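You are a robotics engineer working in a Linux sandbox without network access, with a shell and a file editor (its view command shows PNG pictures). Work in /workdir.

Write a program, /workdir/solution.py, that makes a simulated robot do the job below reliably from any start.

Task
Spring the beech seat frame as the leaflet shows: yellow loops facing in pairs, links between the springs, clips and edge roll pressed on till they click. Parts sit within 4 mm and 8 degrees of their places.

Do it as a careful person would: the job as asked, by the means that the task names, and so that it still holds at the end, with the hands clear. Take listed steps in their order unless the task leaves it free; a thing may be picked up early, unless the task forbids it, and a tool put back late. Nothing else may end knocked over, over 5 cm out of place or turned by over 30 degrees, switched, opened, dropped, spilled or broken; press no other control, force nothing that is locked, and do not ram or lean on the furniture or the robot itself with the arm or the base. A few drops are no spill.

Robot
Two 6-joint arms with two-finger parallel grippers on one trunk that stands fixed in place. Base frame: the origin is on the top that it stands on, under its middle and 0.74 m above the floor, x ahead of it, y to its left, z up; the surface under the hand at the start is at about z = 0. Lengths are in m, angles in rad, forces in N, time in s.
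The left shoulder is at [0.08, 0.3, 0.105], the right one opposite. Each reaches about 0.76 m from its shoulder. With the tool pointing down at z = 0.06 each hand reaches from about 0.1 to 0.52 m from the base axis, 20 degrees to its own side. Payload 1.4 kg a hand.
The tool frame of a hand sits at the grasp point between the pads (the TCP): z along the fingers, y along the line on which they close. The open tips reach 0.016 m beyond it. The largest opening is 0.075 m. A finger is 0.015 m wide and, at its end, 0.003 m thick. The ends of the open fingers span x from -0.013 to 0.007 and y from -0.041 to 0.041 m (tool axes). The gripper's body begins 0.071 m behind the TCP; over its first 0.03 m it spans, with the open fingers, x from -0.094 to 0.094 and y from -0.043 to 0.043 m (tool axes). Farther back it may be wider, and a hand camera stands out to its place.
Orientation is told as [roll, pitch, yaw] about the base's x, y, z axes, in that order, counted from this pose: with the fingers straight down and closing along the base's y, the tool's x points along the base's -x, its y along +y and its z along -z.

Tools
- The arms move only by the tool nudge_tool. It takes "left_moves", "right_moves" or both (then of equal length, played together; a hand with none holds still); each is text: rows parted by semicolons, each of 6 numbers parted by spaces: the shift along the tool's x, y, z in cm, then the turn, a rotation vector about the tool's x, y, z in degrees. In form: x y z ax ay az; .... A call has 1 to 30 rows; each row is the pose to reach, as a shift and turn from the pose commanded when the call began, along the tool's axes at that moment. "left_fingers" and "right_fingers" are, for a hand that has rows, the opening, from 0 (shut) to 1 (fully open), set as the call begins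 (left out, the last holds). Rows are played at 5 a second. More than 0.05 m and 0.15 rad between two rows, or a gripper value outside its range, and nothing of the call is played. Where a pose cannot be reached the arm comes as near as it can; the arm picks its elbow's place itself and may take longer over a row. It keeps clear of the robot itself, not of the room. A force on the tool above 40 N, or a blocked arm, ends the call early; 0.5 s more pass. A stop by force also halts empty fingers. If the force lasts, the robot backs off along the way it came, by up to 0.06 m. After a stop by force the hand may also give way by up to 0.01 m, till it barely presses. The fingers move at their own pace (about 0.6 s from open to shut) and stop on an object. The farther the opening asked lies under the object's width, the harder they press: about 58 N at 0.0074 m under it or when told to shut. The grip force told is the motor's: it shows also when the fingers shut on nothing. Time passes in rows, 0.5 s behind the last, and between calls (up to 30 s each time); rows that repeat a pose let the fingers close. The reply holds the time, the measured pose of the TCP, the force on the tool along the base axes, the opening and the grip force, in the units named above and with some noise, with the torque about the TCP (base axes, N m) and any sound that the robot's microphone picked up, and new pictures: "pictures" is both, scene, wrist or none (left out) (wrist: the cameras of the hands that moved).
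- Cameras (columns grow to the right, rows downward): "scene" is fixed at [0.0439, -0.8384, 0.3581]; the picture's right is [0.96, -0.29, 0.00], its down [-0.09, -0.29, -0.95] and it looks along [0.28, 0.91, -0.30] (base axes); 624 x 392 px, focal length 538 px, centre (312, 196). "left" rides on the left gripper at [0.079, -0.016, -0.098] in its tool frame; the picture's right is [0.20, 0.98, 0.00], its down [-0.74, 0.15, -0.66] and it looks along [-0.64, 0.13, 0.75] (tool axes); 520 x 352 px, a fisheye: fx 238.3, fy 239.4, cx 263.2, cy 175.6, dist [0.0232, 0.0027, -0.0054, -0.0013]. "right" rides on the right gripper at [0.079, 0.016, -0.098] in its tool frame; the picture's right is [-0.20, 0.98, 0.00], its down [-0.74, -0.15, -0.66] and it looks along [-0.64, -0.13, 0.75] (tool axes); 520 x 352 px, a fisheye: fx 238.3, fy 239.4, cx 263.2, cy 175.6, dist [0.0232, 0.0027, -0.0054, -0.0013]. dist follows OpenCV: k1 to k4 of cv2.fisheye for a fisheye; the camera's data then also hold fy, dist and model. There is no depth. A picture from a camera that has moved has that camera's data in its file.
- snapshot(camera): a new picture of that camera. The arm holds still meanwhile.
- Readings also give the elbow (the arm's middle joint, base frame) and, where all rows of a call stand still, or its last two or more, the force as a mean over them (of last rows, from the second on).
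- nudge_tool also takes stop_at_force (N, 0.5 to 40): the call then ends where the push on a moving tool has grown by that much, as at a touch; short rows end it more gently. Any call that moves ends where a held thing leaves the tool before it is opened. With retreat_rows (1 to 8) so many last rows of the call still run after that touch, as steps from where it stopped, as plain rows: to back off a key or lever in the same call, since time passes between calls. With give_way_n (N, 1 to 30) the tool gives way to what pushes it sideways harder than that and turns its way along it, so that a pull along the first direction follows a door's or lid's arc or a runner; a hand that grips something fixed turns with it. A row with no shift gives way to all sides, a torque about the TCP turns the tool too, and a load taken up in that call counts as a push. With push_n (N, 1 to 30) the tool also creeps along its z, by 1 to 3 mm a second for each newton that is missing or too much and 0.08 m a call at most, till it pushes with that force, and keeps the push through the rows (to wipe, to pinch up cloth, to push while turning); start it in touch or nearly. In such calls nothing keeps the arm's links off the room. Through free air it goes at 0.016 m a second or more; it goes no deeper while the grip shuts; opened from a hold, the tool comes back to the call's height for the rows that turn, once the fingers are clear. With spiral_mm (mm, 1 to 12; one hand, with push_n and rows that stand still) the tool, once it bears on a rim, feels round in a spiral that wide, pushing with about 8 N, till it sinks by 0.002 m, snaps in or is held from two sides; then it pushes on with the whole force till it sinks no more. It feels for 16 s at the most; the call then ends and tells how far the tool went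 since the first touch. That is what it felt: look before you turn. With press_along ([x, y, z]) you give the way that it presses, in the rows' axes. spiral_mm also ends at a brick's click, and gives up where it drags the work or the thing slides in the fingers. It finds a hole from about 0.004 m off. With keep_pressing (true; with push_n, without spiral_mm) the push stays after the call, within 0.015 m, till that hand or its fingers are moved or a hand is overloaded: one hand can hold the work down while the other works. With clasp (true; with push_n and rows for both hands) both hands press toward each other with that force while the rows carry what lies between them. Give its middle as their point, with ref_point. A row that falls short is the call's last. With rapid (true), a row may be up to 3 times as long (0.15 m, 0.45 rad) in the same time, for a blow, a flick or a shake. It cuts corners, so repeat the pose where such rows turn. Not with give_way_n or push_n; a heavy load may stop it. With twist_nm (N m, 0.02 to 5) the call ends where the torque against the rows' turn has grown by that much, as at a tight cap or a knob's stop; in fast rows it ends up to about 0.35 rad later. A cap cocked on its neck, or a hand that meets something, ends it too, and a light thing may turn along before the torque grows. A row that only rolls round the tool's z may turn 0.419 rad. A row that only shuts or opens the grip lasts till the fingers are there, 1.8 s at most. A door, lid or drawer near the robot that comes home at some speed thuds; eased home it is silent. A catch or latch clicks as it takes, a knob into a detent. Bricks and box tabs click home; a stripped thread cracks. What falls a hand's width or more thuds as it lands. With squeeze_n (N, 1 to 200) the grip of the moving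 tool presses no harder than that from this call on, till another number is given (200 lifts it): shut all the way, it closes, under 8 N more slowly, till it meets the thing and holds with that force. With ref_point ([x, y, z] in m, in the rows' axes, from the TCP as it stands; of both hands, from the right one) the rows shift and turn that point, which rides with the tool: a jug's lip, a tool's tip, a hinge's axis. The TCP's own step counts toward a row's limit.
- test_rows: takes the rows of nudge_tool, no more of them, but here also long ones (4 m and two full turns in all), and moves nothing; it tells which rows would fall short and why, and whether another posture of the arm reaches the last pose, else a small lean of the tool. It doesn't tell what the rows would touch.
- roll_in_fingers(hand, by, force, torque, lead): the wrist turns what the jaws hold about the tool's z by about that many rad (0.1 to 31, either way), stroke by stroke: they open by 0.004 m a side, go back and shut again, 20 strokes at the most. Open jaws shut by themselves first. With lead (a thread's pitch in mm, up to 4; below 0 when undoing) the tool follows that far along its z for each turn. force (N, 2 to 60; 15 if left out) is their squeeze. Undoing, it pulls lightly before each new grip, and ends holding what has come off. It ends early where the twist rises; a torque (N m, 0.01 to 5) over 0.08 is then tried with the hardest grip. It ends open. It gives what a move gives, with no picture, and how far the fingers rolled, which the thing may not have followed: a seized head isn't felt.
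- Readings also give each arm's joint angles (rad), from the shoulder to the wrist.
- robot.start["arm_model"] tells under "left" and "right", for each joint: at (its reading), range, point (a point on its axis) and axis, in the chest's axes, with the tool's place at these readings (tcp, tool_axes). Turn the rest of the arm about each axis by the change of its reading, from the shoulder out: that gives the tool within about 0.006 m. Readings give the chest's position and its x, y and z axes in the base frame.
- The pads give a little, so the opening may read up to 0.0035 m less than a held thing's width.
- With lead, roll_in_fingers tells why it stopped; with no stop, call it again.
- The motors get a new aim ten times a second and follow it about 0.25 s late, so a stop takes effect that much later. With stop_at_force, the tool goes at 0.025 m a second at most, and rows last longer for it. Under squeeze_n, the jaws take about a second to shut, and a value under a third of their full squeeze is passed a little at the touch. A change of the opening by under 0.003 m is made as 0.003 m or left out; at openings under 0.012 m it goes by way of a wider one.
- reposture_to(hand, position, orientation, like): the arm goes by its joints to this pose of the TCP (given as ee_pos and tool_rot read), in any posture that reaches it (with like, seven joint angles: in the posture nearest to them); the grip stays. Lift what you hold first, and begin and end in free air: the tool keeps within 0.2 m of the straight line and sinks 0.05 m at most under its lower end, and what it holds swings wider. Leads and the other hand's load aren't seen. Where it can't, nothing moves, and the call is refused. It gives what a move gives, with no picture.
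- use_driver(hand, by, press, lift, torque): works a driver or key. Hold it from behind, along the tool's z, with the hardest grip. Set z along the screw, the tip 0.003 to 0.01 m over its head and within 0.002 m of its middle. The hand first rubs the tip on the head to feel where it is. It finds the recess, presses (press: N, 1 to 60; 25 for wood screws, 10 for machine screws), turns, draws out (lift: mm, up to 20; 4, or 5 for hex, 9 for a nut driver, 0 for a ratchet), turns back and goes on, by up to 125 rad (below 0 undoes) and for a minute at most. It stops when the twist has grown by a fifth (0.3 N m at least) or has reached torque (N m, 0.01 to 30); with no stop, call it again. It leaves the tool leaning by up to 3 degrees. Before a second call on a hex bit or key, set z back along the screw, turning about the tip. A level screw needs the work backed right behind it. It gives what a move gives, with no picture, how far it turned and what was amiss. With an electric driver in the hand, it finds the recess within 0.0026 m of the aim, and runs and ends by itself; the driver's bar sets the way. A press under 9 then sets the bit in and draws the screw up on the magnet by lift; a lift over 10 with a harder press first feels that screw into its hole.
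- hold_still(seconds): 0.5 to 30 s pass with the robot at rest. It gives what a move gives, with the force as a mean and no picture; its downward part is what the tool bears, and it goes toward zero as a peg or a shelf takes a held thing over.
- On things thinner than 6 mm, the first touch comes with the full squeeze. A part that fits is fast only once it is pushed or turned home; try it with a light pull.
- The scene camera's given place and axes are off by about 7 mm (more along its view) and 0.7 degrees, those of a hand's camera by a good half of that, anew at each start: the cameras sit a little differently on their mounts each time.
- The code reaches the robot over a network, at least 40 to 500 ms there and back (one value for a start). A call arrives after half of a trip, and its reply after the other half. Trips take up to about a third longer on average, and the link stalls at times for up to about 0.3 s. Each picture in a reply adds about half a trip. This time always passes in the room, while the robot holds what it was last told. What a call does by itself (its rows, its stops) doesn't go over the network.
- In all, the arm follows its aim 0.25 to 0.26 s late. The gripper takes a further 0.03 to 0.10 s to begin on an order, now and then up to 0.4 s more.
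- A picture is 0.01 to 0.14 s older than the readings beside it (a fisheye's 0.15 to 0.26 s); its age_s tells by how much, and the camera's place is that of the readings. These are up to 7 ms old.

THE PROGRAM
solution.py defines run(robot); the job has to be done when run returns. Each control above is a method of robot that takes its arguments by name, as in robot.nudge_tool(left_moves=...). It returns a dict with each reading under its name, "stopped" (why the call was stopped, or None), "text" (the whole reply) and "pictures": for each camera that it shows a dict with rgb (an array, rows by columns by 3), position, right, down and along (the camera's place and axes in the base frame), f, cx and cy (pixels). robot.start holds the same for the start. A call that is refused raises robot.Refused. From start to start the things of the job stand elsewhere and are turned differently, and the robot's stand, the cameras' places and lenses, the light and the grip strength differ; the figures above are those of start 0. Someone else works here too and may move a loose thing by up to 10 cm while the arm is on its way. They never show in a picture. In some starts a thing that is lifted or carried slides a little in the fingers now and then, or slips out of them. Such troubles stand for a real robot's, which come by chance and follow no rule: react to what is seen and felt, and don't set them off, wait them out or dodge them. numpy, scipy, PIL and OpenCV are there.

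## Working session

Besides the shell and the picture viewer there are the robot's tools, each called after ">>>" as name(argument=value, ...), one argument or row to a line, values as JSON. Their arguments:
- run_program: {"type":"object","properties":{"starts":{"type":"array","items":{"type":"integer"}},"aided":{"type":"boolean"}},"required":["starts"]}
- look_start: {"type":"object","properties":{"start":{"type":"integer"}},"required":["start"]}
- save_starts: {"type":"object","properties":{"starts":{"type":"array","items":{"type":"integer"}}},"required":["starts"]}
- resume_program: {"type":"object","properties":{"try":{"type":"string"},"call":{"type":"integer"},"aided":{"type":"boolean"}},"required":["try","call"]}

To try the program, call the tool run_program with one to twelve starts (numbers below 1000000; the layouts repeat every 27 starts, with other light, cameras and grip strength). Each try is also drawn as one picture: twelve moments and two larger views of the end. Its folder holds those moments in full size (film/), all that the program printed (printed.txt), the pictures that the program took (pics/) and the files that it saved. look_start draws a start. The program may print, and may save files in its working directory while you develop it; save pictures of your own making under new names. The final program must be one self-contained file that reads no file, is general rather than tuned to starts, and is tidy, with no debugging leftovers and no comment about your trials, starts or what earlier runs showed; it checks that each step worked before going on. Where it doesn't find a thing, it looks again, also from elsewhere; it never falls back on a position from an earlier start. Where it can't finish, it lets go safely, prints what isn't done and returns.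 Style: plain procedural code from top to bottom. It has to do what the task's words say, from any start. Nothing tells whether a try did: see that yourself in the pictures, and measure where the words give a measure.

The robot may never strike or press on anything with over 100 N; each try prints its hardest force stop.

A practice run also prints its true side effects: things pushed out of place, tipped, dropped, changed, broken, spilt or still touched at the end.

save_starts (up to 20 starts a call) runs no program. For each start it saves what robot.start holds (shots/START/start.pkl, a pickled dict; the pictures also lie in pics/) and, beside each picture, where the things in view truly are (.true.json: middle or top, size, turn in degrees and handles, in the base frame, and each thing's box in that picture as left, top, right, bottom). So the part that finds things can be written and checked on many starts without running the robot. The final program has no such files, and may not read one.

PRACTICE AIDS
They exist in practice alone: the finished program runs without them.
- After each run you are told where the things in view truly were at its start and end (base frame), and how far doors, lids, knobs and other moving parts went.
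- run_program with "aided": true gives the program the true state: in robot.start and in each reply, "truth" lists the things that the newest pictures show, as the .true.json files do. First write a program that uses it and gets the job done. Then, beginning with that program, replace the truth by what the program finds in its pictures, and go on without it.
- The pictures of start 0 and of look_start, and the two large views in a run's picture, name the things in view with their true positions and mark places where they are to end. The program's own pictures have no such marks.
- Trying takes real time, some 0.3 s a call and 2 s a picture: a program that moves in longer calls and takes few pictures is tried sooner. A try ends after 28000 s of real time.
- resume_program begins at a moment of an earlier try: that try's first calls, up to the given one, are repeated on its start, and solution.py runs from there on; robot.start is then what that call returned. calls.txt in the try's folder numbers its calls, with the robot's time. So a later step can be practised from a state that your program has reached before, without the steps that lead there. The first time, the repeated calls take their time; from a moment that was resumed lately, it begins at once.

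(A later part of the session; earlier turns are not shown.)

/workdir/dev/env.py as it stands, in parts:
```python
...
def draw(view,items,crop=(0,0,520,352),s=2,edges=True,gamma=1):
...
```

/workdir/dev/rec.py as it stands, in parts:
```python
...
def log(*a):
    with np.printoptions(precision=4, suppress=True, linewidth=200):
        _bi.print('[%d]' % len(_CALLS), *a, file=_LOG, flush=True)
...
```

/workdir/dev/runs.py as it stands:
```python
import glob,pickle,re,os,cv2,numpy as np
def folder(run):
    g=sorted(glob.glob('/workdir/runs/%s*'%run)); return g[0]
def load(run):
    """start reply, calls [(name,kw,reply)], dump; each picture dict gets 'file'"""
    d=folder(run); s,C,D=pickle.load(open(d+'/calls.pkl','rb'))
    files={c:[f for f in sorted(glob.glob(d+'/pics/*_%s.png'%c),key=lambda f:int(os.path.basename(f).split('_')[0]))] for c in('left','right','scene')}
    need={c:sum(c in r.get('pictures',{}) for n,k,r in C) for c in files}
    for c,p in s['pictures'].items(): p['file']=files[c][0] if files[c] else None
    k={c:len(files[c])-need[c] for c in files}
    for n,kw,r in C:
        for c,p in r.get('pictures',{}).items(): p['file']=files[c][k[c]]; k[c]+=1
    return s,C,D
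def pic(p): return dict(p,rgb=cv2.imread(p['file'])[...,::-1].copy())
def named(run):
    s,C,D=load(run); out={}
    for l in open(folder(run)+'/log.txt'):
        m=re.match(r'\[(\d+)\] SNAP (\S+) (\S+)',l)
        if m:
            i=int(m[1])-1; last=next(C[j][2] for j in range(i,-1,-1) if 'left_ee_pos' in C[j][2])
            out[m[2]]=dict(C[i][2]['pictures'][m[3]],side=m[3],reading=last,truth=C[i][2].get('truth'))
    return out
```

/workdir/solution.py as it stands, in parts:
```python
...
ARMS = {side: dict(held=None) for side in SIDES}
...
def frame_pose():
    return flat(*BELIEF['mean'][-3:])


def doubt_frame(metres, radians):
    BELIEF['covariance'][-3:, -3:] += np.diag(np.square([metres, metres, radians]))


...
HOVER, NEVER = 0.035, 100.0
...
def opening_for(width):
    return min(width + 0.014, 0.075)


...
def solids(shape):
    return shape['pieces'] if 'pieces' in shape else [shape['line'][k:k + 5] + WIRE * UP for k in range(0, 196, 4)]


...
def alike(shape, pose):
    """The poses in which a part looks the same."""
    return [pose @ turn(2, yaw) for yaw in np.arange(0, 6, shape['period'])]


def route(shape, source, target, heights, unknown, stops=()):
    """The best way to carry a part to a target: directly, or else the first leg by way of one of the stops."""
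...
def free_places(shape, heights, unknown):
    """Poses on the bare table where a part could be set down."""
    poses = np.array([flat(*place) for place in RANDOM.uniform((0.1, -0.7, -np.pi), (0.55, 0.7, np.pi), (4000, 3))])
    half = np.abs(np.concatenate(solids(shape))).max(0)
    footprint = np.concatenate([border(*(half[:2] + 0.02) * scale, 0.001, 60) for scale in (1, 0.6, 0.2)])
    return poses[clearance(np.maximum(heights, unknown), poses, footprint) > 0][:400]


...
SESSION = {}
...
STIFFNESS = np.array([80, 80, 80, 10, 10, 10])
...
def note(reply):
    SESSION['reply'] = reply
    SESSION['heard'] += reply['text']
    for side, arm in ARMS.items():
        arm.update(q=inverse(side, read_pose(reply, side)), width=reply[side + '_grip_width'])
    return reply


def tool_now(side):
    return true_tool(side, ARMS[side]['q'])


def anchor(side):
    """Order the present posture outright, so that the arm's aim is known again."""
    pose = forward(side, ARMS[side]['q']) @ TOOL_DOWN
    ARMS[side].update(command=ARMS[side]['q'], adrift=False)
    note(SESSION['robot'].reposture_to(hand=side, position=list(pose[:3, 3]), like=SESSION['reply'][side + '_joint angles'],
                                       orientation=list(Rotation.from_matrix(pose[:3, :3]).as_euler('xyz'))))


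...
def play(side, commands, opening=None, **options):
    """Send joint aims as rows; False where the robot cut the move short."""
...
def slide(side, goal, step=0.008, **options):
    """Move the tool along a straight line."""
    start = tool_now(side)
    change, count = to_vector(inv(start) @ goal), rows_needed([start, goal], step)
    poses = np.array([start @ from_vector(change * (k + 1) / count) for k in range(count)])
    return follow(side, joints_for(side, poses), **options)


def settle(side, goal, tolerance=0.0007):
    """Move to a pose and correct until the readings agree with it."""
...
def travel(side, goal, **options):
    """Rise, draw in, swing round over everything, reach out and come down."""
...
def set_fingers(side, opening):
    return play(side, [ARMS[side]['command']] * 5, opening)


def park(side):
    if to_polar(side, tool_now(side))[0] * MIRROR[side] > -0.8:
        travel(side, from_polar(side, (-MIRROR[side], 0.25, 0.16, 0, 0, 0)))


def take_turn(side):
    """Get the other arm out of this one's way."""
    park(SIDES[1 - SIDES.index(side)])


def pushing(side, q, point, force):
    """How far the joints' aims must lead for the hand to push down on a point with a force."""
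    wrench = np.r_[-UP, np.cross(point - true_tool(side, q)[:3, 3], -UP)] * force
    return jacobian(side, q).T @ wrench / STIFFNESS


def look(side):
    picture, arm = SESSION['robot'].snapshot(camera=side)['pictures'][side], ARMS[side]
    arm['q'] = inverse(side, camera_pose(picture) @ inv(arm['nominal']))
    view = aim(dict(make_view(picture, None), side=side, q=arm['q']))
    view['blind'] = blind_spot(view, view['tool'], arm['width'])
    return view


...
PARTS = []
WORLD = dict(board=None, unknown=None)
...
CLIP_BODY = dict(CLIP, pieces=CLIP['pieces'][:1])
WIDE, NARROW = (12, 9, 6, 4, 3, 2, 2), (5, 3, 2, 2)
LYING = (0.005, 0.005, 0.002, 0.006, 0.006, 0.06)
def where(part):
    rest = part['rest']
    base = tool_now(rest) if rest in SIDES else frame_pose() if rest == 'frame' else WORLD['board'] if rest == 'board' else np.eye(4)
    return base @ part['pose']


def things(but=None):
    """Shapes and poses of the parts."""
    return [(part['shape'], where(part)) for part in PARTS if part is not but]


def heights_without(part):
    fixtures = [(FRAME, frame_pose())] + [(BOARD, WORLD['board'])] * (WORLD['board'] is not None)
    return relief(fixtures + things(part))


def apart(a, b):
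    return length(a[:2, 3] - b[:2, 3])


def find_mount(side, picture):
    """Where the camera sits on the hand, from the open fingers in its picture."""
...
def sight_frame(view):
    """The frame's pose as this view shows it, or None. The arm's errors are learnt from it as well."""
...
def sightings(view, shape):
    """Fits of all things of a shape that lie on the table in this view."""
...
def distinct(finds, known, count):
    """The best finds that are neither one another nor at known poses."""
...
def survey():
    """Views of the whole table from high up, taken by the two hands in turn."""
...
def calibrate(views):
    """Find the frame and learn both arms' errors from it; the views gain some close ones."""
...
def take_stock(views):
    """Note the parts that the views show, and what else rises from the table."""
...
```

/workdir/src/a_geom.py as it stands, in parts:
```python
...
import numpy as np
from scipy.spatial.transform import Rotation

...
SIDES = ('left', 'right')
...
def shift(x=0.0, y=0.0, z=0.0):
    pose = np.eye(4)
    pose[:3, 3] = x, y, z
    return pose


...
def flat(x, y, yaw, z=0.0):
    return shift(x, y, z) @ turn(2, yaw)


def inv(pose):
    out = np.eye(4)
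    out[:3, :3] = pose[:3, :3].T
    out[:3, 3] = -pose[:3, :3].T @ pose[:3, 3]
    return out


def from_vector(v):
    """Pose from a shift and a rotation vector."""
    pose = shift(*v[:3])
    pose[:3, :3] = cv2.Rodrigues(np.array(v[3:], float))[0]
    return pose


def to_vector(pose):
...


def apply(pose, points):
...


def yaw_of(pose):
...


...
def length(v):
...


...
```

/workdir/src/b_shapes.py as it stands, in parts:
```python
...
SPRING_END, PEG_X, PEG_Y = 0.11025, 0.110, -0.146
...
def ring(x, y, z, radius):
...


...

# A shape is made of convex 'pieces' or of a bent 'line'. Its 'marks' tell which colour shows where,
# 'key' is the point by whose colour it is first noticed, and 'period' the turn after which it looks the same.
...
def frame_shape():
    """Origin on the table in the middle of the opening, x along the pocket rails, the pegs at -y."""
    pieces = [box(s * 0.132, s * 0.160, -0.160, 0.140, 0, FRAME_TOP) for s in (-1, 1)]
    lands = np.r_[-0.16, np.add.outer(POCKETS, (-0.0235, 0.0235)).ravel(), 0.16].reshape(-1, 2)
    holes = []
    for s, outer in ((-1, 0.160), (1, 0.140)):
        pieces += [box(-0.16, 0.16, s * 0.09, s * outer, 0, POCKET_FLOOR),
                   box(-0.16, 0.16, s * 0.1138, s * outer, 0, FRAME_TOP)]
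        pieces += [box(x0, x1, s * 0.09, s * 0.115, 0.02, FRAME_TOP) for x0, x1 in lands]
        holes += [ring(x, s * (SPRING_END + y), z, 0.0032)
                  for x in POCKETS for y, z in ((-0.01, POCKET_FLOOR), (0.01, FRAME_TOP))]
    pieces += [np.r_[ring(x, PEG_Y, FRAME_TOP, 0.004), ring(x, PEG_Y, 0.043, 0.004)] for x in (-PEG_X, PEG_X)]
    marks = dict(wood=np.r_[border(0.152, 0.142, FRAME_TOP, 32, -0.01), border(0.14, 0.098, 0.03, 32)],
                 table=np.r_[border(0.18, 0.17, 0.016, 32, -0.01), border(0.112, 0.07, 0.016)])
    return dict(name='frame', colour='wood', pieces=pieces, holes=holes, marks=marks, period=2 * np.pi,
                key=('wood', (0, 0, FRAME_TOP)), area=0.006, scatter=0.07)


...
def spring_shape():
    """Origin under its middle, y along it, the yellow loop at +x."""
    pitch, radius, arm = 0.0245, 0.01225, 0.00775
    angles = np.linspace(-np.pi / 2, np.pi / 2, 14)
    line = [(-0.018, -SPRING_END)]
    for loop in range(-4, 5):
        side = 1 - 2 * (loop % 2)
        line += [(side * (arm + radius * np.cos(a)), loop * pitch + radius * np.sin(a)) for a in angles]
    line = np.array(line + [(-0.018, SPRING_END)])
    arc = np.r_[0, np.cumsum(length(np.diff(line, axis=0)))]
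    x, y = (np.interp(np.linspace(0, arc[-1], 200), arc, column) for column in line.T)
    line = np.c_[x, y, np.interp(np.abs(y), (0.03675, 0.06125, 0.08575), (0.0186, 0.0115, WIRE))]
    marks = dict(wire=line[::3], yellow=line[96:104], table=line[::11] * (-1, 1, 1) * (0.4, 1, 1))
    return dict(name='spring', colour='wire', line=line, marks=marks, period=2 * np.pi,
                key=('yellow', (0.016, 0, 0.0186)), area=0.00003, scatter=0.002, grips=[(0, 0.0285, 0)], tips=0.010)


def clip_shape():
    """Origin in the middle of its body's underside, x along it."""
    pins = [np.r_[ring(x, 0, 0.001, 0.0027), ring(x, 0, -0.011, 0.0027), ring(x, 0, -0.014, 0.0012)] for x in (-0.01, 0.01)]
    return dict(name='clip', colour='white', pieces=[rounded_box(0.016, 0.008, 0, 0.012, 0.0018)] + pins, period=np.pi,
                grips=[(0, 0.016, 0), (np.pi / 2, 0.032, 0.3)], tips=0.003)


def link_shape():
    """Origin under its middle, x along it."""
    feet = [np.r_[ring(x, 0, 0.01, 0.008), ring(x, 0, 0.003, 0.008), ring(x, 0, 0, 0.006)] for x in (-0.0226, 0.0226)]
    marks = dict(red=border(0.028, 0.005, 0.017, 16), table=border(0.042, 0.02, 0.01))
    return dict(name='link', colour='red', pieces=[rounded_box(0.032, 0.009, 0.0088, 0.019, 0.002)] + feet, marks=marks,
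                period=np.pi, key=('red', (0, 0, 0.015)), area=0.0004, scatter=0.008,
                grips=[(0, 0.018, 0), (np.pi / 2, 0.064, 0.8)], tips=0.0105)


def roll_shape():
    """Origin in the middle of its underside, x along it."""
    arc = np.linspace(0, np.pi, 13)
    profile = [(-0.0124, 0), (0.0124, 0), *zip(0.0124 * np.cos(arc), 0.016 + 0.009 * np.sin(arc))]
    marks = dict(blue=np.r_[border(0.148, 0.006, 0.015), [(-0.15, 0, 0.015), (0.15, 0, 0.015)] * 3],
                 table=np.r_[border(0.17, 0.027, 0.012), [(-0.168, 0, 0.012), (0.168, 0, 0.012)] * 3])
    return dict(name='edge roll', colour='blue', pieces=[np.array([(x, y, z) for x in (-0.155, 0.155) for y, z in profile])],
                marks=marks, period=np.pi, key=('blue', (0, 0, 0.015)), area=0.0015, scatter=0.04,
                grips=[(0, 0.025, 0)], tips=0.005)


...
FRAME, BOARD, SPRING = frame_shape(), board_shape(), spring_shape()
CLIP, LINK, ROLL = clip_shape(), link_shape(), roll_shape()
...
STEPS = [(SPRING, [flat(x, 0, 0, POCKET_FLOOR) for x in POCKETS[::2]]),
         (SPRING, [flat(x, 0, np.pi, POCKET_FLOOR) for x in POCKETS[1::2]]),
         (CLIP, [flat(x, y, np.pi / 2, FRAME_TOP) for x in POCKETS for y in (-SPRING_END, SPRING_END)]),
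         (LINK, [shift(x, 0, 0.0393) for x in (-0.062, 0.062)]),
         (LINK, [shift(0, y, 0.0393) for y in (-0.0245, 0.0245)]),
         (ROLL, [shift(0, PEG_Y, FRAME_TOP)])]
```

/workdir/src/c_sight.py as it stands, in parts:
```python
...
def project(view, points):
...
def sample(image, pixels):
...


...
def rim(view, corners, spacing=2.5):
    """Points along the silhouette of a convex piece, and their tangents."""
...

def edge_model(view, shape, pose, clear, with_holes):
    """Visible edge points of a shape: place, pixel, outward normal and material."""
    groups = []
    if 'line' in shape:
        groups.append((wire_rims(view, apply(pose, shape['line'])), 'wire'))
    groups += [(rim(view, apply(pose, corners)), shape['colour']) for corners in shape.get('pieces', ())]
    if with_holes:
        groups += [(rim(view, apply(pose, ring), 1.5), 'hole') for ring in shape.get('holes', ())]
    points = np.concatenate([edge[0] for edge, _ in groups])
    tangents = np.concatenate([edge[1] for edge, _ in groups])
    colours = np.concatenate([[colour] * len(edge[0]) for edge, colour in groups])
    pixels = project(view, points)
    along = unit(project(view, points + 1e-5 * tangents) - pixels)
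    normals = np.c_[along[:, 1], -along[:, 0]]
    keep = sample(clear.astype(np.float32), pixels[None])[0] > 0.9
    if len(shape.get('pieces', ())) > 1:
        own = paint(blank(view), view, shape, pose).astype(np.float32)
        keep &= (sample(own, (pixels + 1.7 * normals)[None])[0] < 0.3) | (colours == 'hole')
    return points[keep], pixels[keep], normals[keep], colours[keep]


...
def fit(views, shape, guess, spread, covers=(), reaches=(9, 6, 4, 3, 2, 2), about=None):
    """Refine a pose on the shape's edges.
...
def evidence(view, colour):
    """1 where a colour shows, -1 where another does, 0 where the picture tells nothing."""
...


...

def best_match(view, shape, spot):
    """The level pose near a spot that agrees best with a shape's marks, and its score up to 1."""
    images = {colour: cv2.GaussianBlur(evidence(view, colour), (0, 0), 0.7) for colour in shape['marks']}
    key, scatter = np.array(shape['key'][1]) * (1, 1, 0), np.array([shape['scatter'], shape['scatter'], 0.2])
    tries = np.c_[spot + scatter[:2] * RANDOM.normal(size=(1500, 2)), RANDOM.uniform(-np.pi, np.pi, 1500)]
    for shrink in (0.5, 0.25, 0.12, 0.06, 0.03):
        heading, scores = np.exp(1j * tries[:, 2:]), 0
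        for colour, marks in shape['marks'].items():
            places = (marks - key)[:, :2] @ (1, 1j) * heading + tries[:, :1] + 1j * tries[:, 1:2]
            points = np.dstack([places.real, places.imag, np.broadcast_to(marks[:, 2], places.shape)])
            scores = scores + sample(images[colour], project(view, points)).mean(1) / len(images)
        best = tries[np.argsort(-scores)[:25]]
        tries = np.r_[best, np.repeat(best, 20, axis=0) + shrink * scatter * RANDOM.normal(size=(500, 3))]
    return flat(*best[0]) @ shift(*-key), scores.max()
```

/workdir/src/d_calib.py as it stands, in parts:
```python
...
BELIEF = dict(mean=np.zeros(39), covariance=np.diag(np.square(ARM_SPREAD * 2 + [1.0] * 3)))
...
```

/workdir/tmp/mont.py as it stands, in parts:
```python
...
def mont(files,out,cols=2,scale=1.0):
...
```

View /workdir/tmp/m.png

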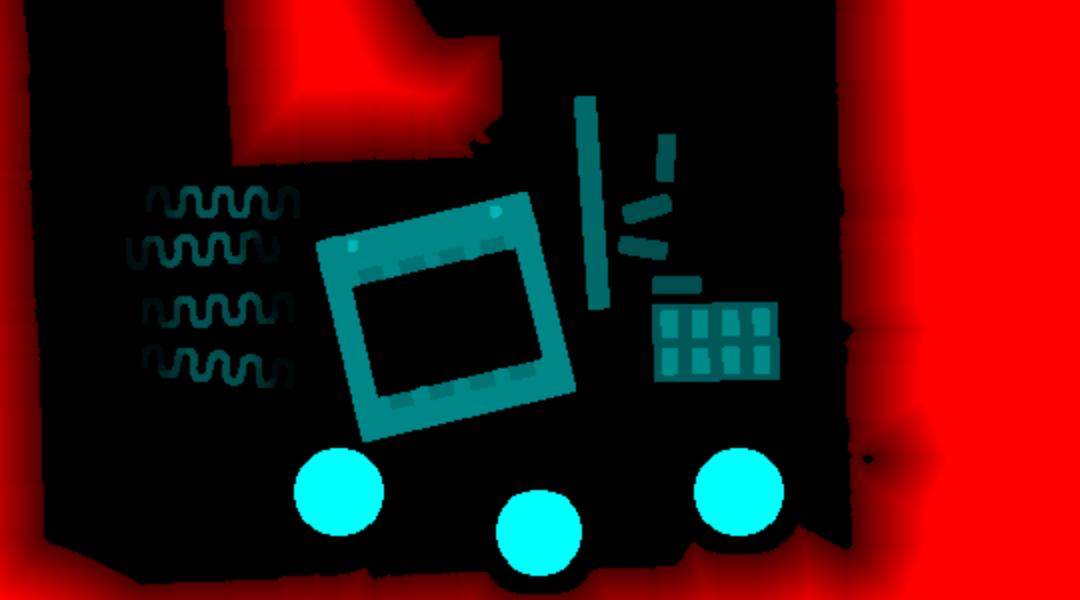

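```bash
cd /workdir
python3 - <<'E'
s=open('src/c_sight.py').read()
s=s.replace("def edge_model(view, shape, pose, clear, with_holes):","def edge_model(view, shape, pose, clear, with_details):")
s=s.replace("""    if with_holes:
        groups += [(rim(view, apply(pose, ring), 1.5), 'hole') for ring in shape.get('holes', ())]""","""    if with_details:
        groups += [(rim(view, apply(pose, corners), 1.8), colour) for corners, colour in shape.get('details', ())]""")
s=s.replace("| (colours == 'hole')","| (colours != shape['colour'])")
a=s.index("def best_match")
s=s[:a]+'''def agreement(view, shape, pose):
    """How well the worst of a shape's colours shows at its marks, from -1 to 1."""
    return min(sample(evidence(view, colour), project(view, apply(pose, marks))[None]).mean() for colour, marks in shape['marks'].items())


'''+s[a:]
open('src/c_sight.py','w').write(s)
s=open('src/b_shapes.py').read()
s=s.replace("holes += [ring(x, s * (SPRING_END + y), z, 0.0032)\n","holes += [(ring(x, s * (SPRING_END + y), z, 0.0032), 'hole')\n").replace("holes=holes","details=holes")
s=s.replace("# A shape is made of convex 'pieces' or of a bent 'line'. Its","# A shape is made of convex 'pieces' or of a bent 'line', and may bear 'details' of other colours. Its")
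s=s.replace("tips=0.010)","tips=0.010, entry=0.0045, force=0)").replace("tips=0.003)","tips=0.003, entry=0.014, force=25)").replace("tips=0.0105)","tips=0.0105, entry=0.0088, force=0)").replace("tips=0.005)","tips=0.005, entry=0.012, force=25)")
open('src/b_shapes.py','w').write(s)
E
cat > src/h_handle.py <<'E'


# ---------------------------------------------------------------- handling one part

PAD = shift(0, 0, 0.009)


def level(pose):
    return flat(*pose[:2, 3], yaw_of(pose))


def track(view, shape, guess, known=()):
    """The pose of a thing on the table: near where it was, or else wherever else the view shows it."""
    found = fit([view], shape, level(guess), LYING, reaches=WIDE[1:])
    log('track', shape['name'], round(found['share'], 2), found['seen'], round(agreement(view, shape, found['pose']), 2), (to_vector(inv(guess) @ found['pose']) * 1e3).round(1))  # dev
    if found['share'] > 0.6 and found['seen'] > 25 and agreement(view, shape, found['pose']) > 0.05:
        return found['pose']
    poses = [pose for pose in distinct(sightings(view, shape), list(known), 4) if apart(pose, guess) < 0.14]
    poses = [pose for nearest in sorted(poses, key=lambda pose: apart(pose, guess))[:1] for pose in alike(shape, nearest)]
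    return min(poses, key=lambda pose: abs(yaw_of(inv(guess) @ pose)), default=None)


def relocate(part, view):
    """A resting part's pose as a close view shows it, or None."""
    if part['rest'] == 'table':
        pose = track(view, part['shape'], part['pose'], [pose for shape, pose in things(part) if shape is part['shape']])
        part['pose'] = part['pose'] if pose is None else level(pose)
        return pose
    if part['rest'] == 'board':
        bodies = [(apply(clip['pose'], CLIP['pieces'][0]), 'white') for clip in PARTS if clip['rest'] == 'board']
        base = track(view, dict(BOARD, details=bodies), WORLD['board'])
        WORLD['board'] = WORLD['board'] if base is None else level(base)
    else:
        base = sight_frame(view)
    if base is None:
        return None
    shape = CLIP_BODY if part['shape'] is CLIP else part['shape']
    spread = [0.0005] * 3 + [0.01] * 3 if part['rest'] == 'board' else [0.002] * 3 + [0.03] * 3
    found = fit([view], shape, base @ part['pose'], spread, reaches=NARROW)
    log('relocate', round(found['share'], 2), found['seen'], (to_vector(inv(base @ part['pose']) @ found['pose']) * 1e3).round(1))  # dev
    return found['pose'] if found['share'] > 0.4 else None


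def check_hold(part, view):
    """Bring the held part's pose in the hand up to date; False where it isn't seen there."""
    tool = view['tool']
    found = fit([view], part['shape'], tool @ part['gripped'], (0.002, 0.0005, 0.0005, 0.008, 0.02, 0.008), reaches=NARROW, about=tool @ PAD)
    log('held', round(found['share'], 2), found['seen'], (to_vector(inv(tool @ PAD) @ found['pose'] @ inv(part['gripped']) @ PAD) * 1e3).round(1))  # dev
    if found['share'] > 0.4:
        part['pose'] = inv(tool) @ found['pose']
    return found['share'] > 0.4


def pick(part, side, grasp):
    """Take a part and lift it clear."""
    opening, planned = opening_for(grasp['width']), where(part)
    if not travel(side, shift(z=HOVER) @ planned @ grasp['tool'], opening=opening):
        return False
    for height in (0.014, 0):
        pose = relocate(part, look(side))
        if pose is None or apart(pose, planned) > 0.02:
            return False
        settle(side, shift(z=height) @ pose @ grasp['tool'], 0.001)
    pose = relocate(part, look(side))
    if pose is None:
        return False
    off = to_vector(inv(PAD) @ inv(tool_now(side)) @ pose @ grasp['tool'] @ PAD)
    set_fingers(side, 0)
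    log('PICK', part['shape']['name'], side, 'off', (off * 1e3).round(1), 'width', ARMS[side]['width'], SESSION['reply'][side + '_grip_force'])  # dev
    gripped = PAD @ from_vector(off * (1, 0, 1, 0, 1, 0)) @ inv(PAD) @ inv(grasp['tool'])
    part.update(rest=side, pose=gripped, gripped=gripped)
    return slide(side, shift(z=HOVER) @ tool_now(side), 0.01)


def misfit(shape, pose, target):
    """How far the part's ends stand sideways from their places."""
    points = np.concatenate(solids(shape))
    ends = points[np.r_[points[:, :2].argmin(0), points[:, :2].argmax(0)]] * 0.7
    return length((apply(pose, ends) - apply(target, ends))[:, :2]).max()


def press(part, side, force):
    """Push the held part straight down with a force, and ease off again."""
    start = ARMS[side]['command']
    lead = pushing(side, ARMS[side]['q'], where(part)[:3, 3], force)
    play(side, [start + lead * share for share in (0.25, 0.5, 0.75, 1, 1, 1)])
    log('PRESS', force, SESSION['reply'].get(side + '_mean force'), 'z', round(where(part)[2, 3] * 1e3, 1))  # dev
    play(side, [start + lead * share for share in (0.6, 0.3, 0)])


def let_go(side, width):
    set_fingers(side, min(width + 0.009, 0.075))
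    slide(side, shift(z=HOVER) @ tool_now(side), 0.01)


def insert(part, side, seat, grasp, home=True):
    """Set the held part into its seat on the frame."""
    shape = part['shape']
    travel(side, shift(z=shape['entry'] + 0.015) @ frame_pose() @ seat @ inv(part['pose']))
    for attempt in range(4):
        for _ in range(4):
            view = look(side)
            frame = sight_frame(view)
            if frame is None or not check_hold(part, view):
                return False
            target = frame @ seat
            above = where(part)[2, 3] - target[2, 3] - shape['entry']
            log('ALIGN', round(misfit(shape, where(part), target) * 1e3, 1), (to_vector(inv(target) @ where(part)) * 1e3).round(1))  # dev
            if 0.0005 < above < 0.006 and misfit(shape, where(part), target) < 0.001:
                break
            settle(side, shift(z=shape['entry'] + 0.003) @ target @ inv(part['pose']))
        goal = target @ inv(part['pose'])
        slide(side, shift(z=max(shape['entry'] - 0.006, -0.001)) @ goal, 0.002)
        log('DOWN1', (to_vector(inv(target) @ where(part)) * 1e3).round(1), ARMS[side]['command'] - ARMS[side]['q'])  # dev
        press(part, side, 3)
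        log('DOWN2', (to_vector(inv(target) @ where(part)) * 1e3).round(1))  # dev
        if where(part)[2, 3] - target[2, 3] < shape['entry'] - 0.0025:
            break
        look(side)  # dev
        slide(side, shift(z=shape['entry'] + 0.004) @ goal)
    else:
        return False
    slide(side, goal, 0.003)
    log('DOWN3', (to_vector(inv(target) @ where(part)) * 1e3).round(1), ARMS[side]['command'] - ARMS[side]['q'])  # dev
    for force in (4, 8, 14, 20, 28) if shape['force'] and home else (3,):
        press(part, side, force)
    log('DOWN4', (to_vector(inv(target) @ where(part)) * 1e3).round(1))  # dev
    part.update(pose=inv(frame) @ where(part), rest='frame')
    let_go(side, grasp['width'])
    doubt_frame(0.001, 0.005)
    if home:
        part['pose'] = seat
    return relocate(part, look(side)) is not None


def lay_down(part, side, target, grasp):
    goal = target @ inv(part['pose'])
    travel(side, shift(z=0.02) @ goal)
    slide(side, shift(z=-0.001) @ goal, 0.004)
    part.update(pose=level(where(part)), rest='table')
    let_go(side, grasp['width'])
    return True
E
cat > src/z_main.py <<'E'


# ---------------------------------------------------------------- the job

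def next_move(shape, seats):
    """Which part goes to which of these seats next, and how; the most awkward pairing comes first."""
    parts = [part for part in PARTS if part['shape'] is shape and not part.get('done')]
    maps = [heights_without(part) for part in parts]
    frame, unknown = frame_pose(), WORLD['unknown']
    ways = [[route(shape, where(part), frame @ seat, heights, unknown) for seat in seats] for part, heights in zip(parts, maps)]
    costs = np.minimum([[way['cost'] for way in row] for row in ways], 6) - [[part['rest'] == 'frame'] for part in parts]
    pairs = list(zip(*linear_sum_assignment(costs)))
    k, n = max(pairs, key=lambda pair: costs[pair] + 10 * parts[pair[0]].get('relayed', 0))
    way = ways[k][n]
    if way['cost'] > 3 and not parts[k].get('relayed'):
        stops = [frame @ seat for seat in seats if seat is not seats[n]] if shape is CLIP else free_places(shape, maps[k], unknown)
        way = route(shape, where(parts[k]), frame @ seats[n], maps[k], unknown, stops)
    return parts[k], n, way


def run(robot):
    SESSION.update(robot=robot, heard='')
    note(robot.start)
    for side in SIDES:
        find_mount(side, robot.start['pictures'][side])
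        anchor(side)
    views = survey()
    calibrate(views)
    take_stock(views)
    for shape, seats in STEPS:
        seats = list(seats)
        for _ in range(2 * len(seats) + 2):
            if not seats:
                break
            part, n, way = next_move(shape, seats)
            side, grasp = way['side'], way['grasp']
            log('=====', shape['name'], side, 'cost %.1f' % way['cost'], way['direct'], 'width', grasp['width'], 'lean %.0f' % np.degrees(np.arcsin(-grasp['tool'][2, 0])), to_vector(where(part))[[0, 1, 5]].round(3), seats[n][:2, 3])  # dev
            if way['cost'] > NEVER:
                return
            seat = inv(frame_pose()) @ way['target']
            take_turn(side)
            if not pick(part, side, grasp):
                log('PICK FAILED')
                if part['rest'] in SIDES:
                    return
                continue
            if way['direct'] or shape is CLIP:
                if not insert(part, side, seat, grasp, way['direct']):
                    log('INSERT FAILED')
                    if part['rest'] in SIDES:
                        return
            else:
                lay_down(part, side, way['target'], grasp)
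            part['relayed'] = not way['direct']
            if way['direct']:
                part['done'] = True
                seats.pop(n)
    for side in SIDES:
        park(side)
E
sed -i 's/^from scipy.spatial.transform/from scipy.optimize import linear_sum_assignment\nfrom scipy.spatial.transform/' src/a_geom.py
cat > build.sh <<'E'
#!/bin/sh
# dev build: program + recorder
cd /workdir; cat src/*.py dev/rec.py > solution.py; python3 -c "import ast;ast.parse(open('solution.py').read())"
E
chmod +x build.sh; ./build.sh
```

```text
(no output)
```

>>> run_program(
  starts=[0],
)

```text
start 0: the program ran to its end; ended at 525 s after 344 calls; force stops 0; side effects: none; picture: runs/017_start0/film.png
truly, at the start (base frame, m): beech seat frame middle [0.32, 0.131, 0.022], turned 102.0 degrees; zigzag spring middle [0.255, 0.474, 0.01], turned -8.0 degrees; zigzag spring middle [0.339, 0.472, 0.01], turned 0.0 degrees; zigzag spring middle [0.431, 0.491, 0.01], turned -179.0 degrees; zigzag spring middle [0.503, 0.458, 0.01], turned -2.0 degrees; spring link middle [0.356, -0.218, 0.01], turned -91.0 degrees; spring link middle [0.413, -0.17, 0.01], turned -102.0 degrees; spring link middle [0.471, -0.177, 0.01], turned -76.0 degrees; spring link middle [0.548, -0.21, 0.01], turned 174.0 degrees; spring clip middle [0.242, -0.203, 0.019], turned -91.0 degrees; spring clip middle [0.241, -0.249, 0.019], turned -91.0 degrees; spring clip middle [0.24, -0.295, 0.019], turned -91.0 degrees; spring clip middle [0.24, -0.341, 0.019], turned -91.0 degrees; spring clip middle [0.298, -0.204, 0.019], turned -91.0 degrees; spring clip middle [0.297, -0.25, 0.019], turned -91.0 degrees; spring clip middle [0.296, -0.296, 0.019], turned -91.0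 degrees
truly, at the end (base frame, m): beech seat frame middle [0.32, 0.131, 0.022], turned 102.0 degrees; zigzag spring middle [0.255, 0.474, 0.01], turned -8.0 degrees; zigzag spring middle [0.339, 0.472, 0.01], turned 0.0 degrees; zigzag spring middle [0.431, 0.491, 0.01], turned -179.0 degrees; zigzag spring middle [0.503, 0.458, 0.01], turned -2.0 degrees; spring link middle [0.321, 0.069, 0.01], turned -77.0 degrees; spring link middle [0.298, 0.191, 0.01], turned -80.0 degrees; spring link middle [0.289, 0.126, 0.01], turned -78.0 degrees; spring link middle [0.328, 0.132, 0.01], turned -80.0 degrees; spring clip middle [0.242, -0.203, 0.019], turned -91.0 degrees; spring clip middle [0.241, -0.249, 0.019], turned -91.0 degrees; spring clip middle [0.24, -0.295, 0.019], turned -91.0 degrees; spring clip middle [0.24, -0.341, 0.019], turned -91.0 degrees; spring clip middle [0.298, -0.204, 0.019], turned -91.0 degrees; spring clip middle [0.297, -0.25, 0.019], turned -91.0 degrees; spring clip middle [0.296, -0.296, 0.019], turned -91.0 degrees
```

```bash
cd /workdir; grep -v -e settle -e learn runs/017_start0/log.txt | sed -n '17,50p' | cut -c1-200; grep -n -A45 '===== link' runs/017_start0/log.txt | head -60 | cut -c1-200
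```

```text
[36] ===== spring left cost 2.3 True width 0.0285 lean -20 [ 0.248  0.482 -0.109] [0.031 0.   ]
[40] track spring 0.48 178 0.42 [ 0.9  0.3 -2.7 -0.9  0.6 -8.9]
[40] PICK FAILED
[40] ===== spring left cost 2.3 True width 0.0285 lean -20 [ 0.248  0.482 -0.109] [0.031 0.   ]
[42] track spring 0.47 173 0.47 [ 0.4  0.7 -3.6 -0.8  0.9 -6.6]
[42]   found [ 0.248  0.482 -0.116] 0.72 0.56
[46] track spring 0.41 150 0.55 [ 0.7  0.9 -4.3  2.5 -0.4  4.8]
[46] PICK FAILED
[46] ===== spring left cost 2.2 True width 0.0285 lean -20 [ 0.248  0.482 -0.116] [0.031 0.   ]
[48] track spring 0.48 177 0.32 [-0.6  0.2 -4.4 -5.1 -1.9  2.9]
[48] PICK FAILED
[48] ===== spring left cost 2.2 True width 0.0285 lean -20 [ 0.248  0.482 -0.116] [0.031 0.   ]
[50] track spring 0.52 194 0.38 [-0.7  1.  -3.8 -0.4 -1.5  1.8]
[50]   found [ 0.248  0.483 -0.113] 0.72 0.59
[54] track spring 0.37 136 0.44 [ 0.4 -0.1 -3.8  3.6 -0.4 -2.1]
[54] PICK FAILED
[54] ===== spring left cost 2.2 True width 0.0285 lean -20 [ 0.248  0.483 -0.113] [0.031 0.   ]
[56] track spring 0.49 182 0.28 [-0.1 -0.4 -4.1 -6.3 -1.1  0.7]
[56]   found [ 0.248  0.484 -0.109] 0.71 0.6
[60] track spring 0.41 150 0.53 [ 0.8 -1.4 -5.   1.3 -0.4 -5.4]
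[60] PICK FAILED
[60] ===== spring left cost 2.3 True width 0.0285 lean -20 [ 0.248  0.484 -0.109] [0.031 0.   ]
[62] track spring 0.5 185 0.36 [ 0.  -0.5 -3.7 -1.7 -1.1 -4.7]
[62]   found [ 0.248  0.483 -0.113] 0.72 0.56
[66] track spring 0.4 144 0.5 [ 0.4  0.2 -3.8  3.1 -1.2 -0.1]
[66] PICK FAILED
[66] ===== spring left cost 0.0 True width 0.0285 lean -0 [0.333 0.482 0.045] [-0.031  0.   ]
[69] track spring 0.86 328 0.25 [-0.4 -1.2  0.6 -5.1  1.  -9. ]
[73] track spring 0.73 280 -0.83 [ 1.9  1.4  1.2  4.7 -3.8  0.9]
[73] PICK FAILED
[73] ===== spring left cost 0.0 True width 0.0285 lean -0 [0.333 0.481 0.036] [-0.031  0.   ]
[75] track spring 0.85 335 0.11 [ 0.8  2.3  0.6  4.2 -2.8  5.9]
[79] track spring 0.77 295 -1.0 [-0.2  0.3  1.6  6.2 -1.9 -0.9]
[79] PICK FAILED
163:[140] ===== link right cost 2.3 True width 0.018 lean 35 [ 0.426 -0.157 -1.736] [0.062 0.   ]
164-[142] track link 1.0 83 0.73 [ -2.3   1.9   0.4  -0.1   0.4 -14.2]
165-[142]   settle [ -7.7   2.2 -15.  -16.4  12.1  -2.6]
166-[143]   settle [ 2.1  2.8  2.9 -9.7  3.4  4.1]
167-[144]   settle [ 2.5  0.6 -0.3 -2.9  5.2 10. ]
168-[146] track link 0.95 82 0.68 [-3.   0.6  0.5  0.4  2.1  3. ]
169-[146]   settle [ -7.1   1.3 -11.6  -4.4   3.3  -0.3]
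170-[147]   settle [ 1.   1.4  1.5  1.6 -2.   5.1]
171-[148]   settle [ 2.6  0.8  1.4 -0.6  1.2  4.5]
172-[150] track link 0.9 76 0.55 [ 0.7  0.8  0.1  0.1  1.3 -4.3]
173-[151] PICK link right off [ 3.4  1.4  0.  -0.4 -2.7 10. ] width 0.0168 57.8
174-[154] learn right chi 19.2 share 0.95 397
175-[154] held 0.93 53 [ 0.6  0.3  0.3  1.2 -0.1  3.4]
176-[154] ALIGN 1.6 [-0.4  1.6 37.5 13.3 10.7 -5. ]
177-[154]   settle [-14.7  -1.2 -21.   13.8 -10.7  -3.5]
178-[155]   settle [-0.7  0.7 -1.5  4.7 -2.7 -7.3]
179-[156]   settle [-0.3 -0.2 -3.   3.2  0.8  3.2]
180-[158] learn right chi 9.8 share 0.91 379
181-[158] held 0.96 55 [ 0.6  0.4  0.1  0.2 -1.4  3.5]
182-[158] ALIGN 1.9 [-1.8 -0.4  9.2 -6.  -1.2  3. ]
183-[158]   settle [-0.   0.3  3.2 -6.6  1.2  1. ]
184-[159]   settle [ 1.8 -2.3  0.8  2.1 -0.6  0.9]
185-[160]   settle [ 0.2  0.4 -0.  -0.6  0.5 -1.5]
186-[161] learn right chi 5.1 share 0.90 375
187-[161] held 0.95 53 [ 0.7  0.4  0.1 -0.2 -2.   3.9]
188-[161] ALIGN 1.2 [-1.2  0.1 10.7 -1.9 -3.4  4.4]
189-[161]   settle [-0.4 -0.1  1.6 -4.1  3.4 -2.5]
190-[162]   settle [ 1.6 -0.1 -0.7 -0.5  1.   3.5]
191-[163]   settle [ 1.1  2.2  0.4 -4.7  4.9  3.9]
192-[165] learn right chi 10.0 share 0.92 379
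193-[165] held 0.93 52 [ 0.7  0.3  0.1  0.1 -1.2  3.8]
194-[165] ALIGN 3.9 [-3.1  2.4 12.1  8.1  4.6  4. ]
195-[165]   settle [-2.6 -2.2  1.5  4.4 -4.6 -8. ]
196-[166]   settle [-1.9 -0.6  0.6  3.8 -5.6 -2.4]
197-[167]   settle [  3.8   2.4   1.1 -11.1  13.3   1.8]
198-[169] DOWN1 [ 0.2 -3.1  0.6 -4.  -6.5  6.5] [ 0.0004 -0.009   0.0005 -0.0054  0.0077 -0.0037]
199-[170] PRESS 3 [0.02, -0.45, 0.21] z 34.4
200-[171] DOWN2 [  3.2  -3.6  -3.3  -8.7 -18.2   3.4]
201-[172] DOWN3 [ 0.7  0.2  0.4 -4.2 -2.2 -2.2] [-0.0034 -0.0148  0.0031 -0.0177 -0.0069  0.0058]
202-[173] PRESS 3 [-2.53, -3.64, -1.11] z 35.2
203-[174] DOWN4 [ 0.1  1.4  0.4  0.2  2.7 -2.6]
204-[177] learn right chi 2.5 share 0.95 380
205-[177] relocate 0.16 14 [  1.7  -0.8  -1.4   0.9  12.  -11.6]
206-[177] INSERT FAILED
207:[177] ===== link right cost 0.9 True width 0.018 lean 20 [ 0.371 -0.207  1.592] [-0.062  0.   ]
208-[179] track link 0.83 74 0.83 [ 2.8 -4.9 -0.2  0.5  0.5 -5.7]
209-[179]   settle [ -3.5   6.2 -16.4  -6.    0.7  -3.7]
210-[180]   settle [ -0.1   2.6   2.9 -10.3  -2.    2.8]
211-[181]   settle [ 0.5 -0.1  0.1 -2.7  2.1  1. ]
212-[182] track link 0.82 75 0.73 [ 0.6  0.  -0.8  0.  -0.5 -0.1]
213-[182]   settle [ -4.4  -0.8 -13.   -3.7   4.8   1.6]
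214-[183]   settle [ 1.2  3.1  0.1 -9.8  3.   5. ]
215-[184]   settle [-0.9 -0.3  1.5  0.7 -2.6 -6.3]
216-[186] track link 0.88 82 0.58 [ 0.6 -0.2 -1.4 -0.3 -1.1  1.1]
217-[187] PICK link right off [ 0.7  1.1  1.7 -6.8 -2.  -5.6] width 0.0168 57.9
218-[190] learn right chi 8.9 share 0.88 482
219-[190] held 0.98 54 [ 0.1  0.   0.1  0.9 -1.3  2.8]
220-[190] ALIGN 1.0 [ 0.7  0.8 27.   1.4 -3.2 -0.9]
221-[190]   settle [ -5.7   0.7 -14.1  -1.   -3.2   1.3]
222-[191]   settle [-0.6  0.9 -2.7  2.  -1.7 -1. ]
```

```bash
cd /workdir; cat >> dev/env.py <<'E'
SH={S['name']:S for S in(SPRING,CLIP,LINK,ROLL)}
_R={}
def at(run,call):
    """restore the program's state at the snapshot numbered call (as in log.txt) and give its view"""
    if run not in _R: _R[run]=runs.load(run)
    s,C,D=_R[run]; i,(B,A,P,b)=[x for x in D['views'] if x[0]<=call][-1]
    import copy; B,A,P=copy.deepcopy((B,A,P))
    BELIEF.update(B); WORLD.update(board=b,unknown=D['unknown']); PARTS[:]=[dict(p,shape=SH[p['shape']]) for p in P]
    for h in SIDES: ARMS[h].update(A[h])
    side=C[i-1][1]['camera']; p=runs.pic(C[i-1][2]['pictures'][side])
    class R:
        def snapshot(s,camera): return dict(pictures={side:p})
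    SESSION['robot']=R(); v=look(side); v['call']=i; return v
def label(im,t): cv2.putText(im,str(t),(5,18),0,0.6,(0,255,255),1); return im
E
cat > tmp/w1.py <<'E'
exec(open('/workdir/dev/env.py').read())
ims=[]
for c in (40,46,69,73):
    v=at('017',c); p=min([p for p in PARTS if p['shape'] is SPRING],key=lambda p:apart(where(p),v['tool']))
    f=fit([v],SPRING,where(p),LYING,reaches=WIDE[1:]); ims.append(label(draw(v,[(SPRING,f['pose'])],s=1.9,crop=(10,30,510,250)),c))
    ims.append(cv2.resize((np.dstack([v['colours']['wire']]*3)[30:250,10:510]*255).astype(np.uint8),None,fx=1.9,fy=1.9))
mont(ims,'tmp/m.png',2,1)
E
python3 tmp/w1.py; grep -A12 '===== clip' runs/017_start0/log.txt | head -20 | cut -c1-200;  grep -A12 '===== edge' runs/017_start0/log.txt | head -14 | cut -c1-200
```

```text
[103] ===== clip right cost 2.6 True width 0.016 lean 35 [ 0.313 -0.242  0.017] [-0.031  -0.1103]
[106] track board 0.74 607 -0.17 [ 5.2  2.4  0.6  7.5  5.  -8.4]
[106] PICK FAILED
[106] ===== clip right cost 2.6 True width 0.016 lean 35 [ 0.313 -0.242  0.017] [-0.031  -0.1103]
[108] track board 0.75 635 -0.17 [ 5.1  2.7  0.6  6.7  5.5 -3.9]
[108] PICK FAILED
[108] ===== clip right cost 2.6 True width 0.016 lean 35 [ 0.313 -0.242  0.017] [-0.031  -0.1103]
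[110] track board 0.75 612 -0.17 [ 5.2  2.7  0.3  7.6  5.3 -4.6]
[110] PICK FAILED
[110] ===== clip right cost 2.6 True width 0.016 lean 35 [ 0.313 -0.242  0.017] [-0.031  -0.1103]
[112] track board 0.74 615 -0.17 [ 5.3  2.2  0.5  5.4  4.2 -4.9]
[112] PICK FAILED
[112] ===== clip right cost 2.6 True width 0.016 lean 35 [ 0.313 -0.242  0.017] [-0.031  -0.1103]
[114] track board 0.74 612 -0.17 [ 5.   2.6  0.5  6.9  5.4 -4.5]
[114] PICK FAILED
[114] ===== clip right cost 2.6 True width 0.016 lean 35 [ 0.313 -0.242  0.017] [-0.031  -0.1103]
[116] track board 0.74 615 -0.17 [ 5.2  2.2  0.5  5.8  4.8 -4.9]
[116] PICK FAILED
[116] ===== clip right cost 2.6 True width 0.016 lean 35 [ 0.313 -0.242  0.017] [-0.031  -0.1103]
[118] track board 0.73 622 -0.17 [ 5.4  2.7  0.3  7.6  6.  -4. ]
[274] ===== edge roll left cost 3.0 True width 0.025 lean 40 [ 0.495 -0.082 -3.069] [ 0.    -0.146]
[278] track edge roll 0.84 192 0.31 [-3.4 -5.5  2.9 -1.4  8.7  6.8]
[278]   settle [ -9.8  -1.4 -16.8   1.9   9.6   4.4]
[279]   settle [ 4.9  2.8  3.4 -9.  11.1  7.9]
[280]   settle [-0.9 -2.6 -0.6  4.2 -8.6 -8.3]
[282] track edge roll 0.9 243 0.33 [-0.7  0.   3.6  0.4 11.6  0.2]
[282]   settle [-4.1  2.9 -8.1 -7.1 14.6  3.2]
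[283]   settle [ 3.4  1.9 -0.9 -8.9 10.6 11.7]
[284]   settle [ 2.3  2.   2.3 -5.5  3.8 -2.4]
[286] track edge roll 0.9 249 0.26 [-0.   2.2  3.7  0.4 10.3 -0.6]
[287] PICK edge roll left off [-3.4 -3.  -0.3  4.2 -1.  -6. ] width 0.0248 58.1
[290] learn left chi 7.7 share 0.91 232
[290] held 0.8 140 [ 0.6 -0.3  0.1 -0.4  2.  -1.4]
```

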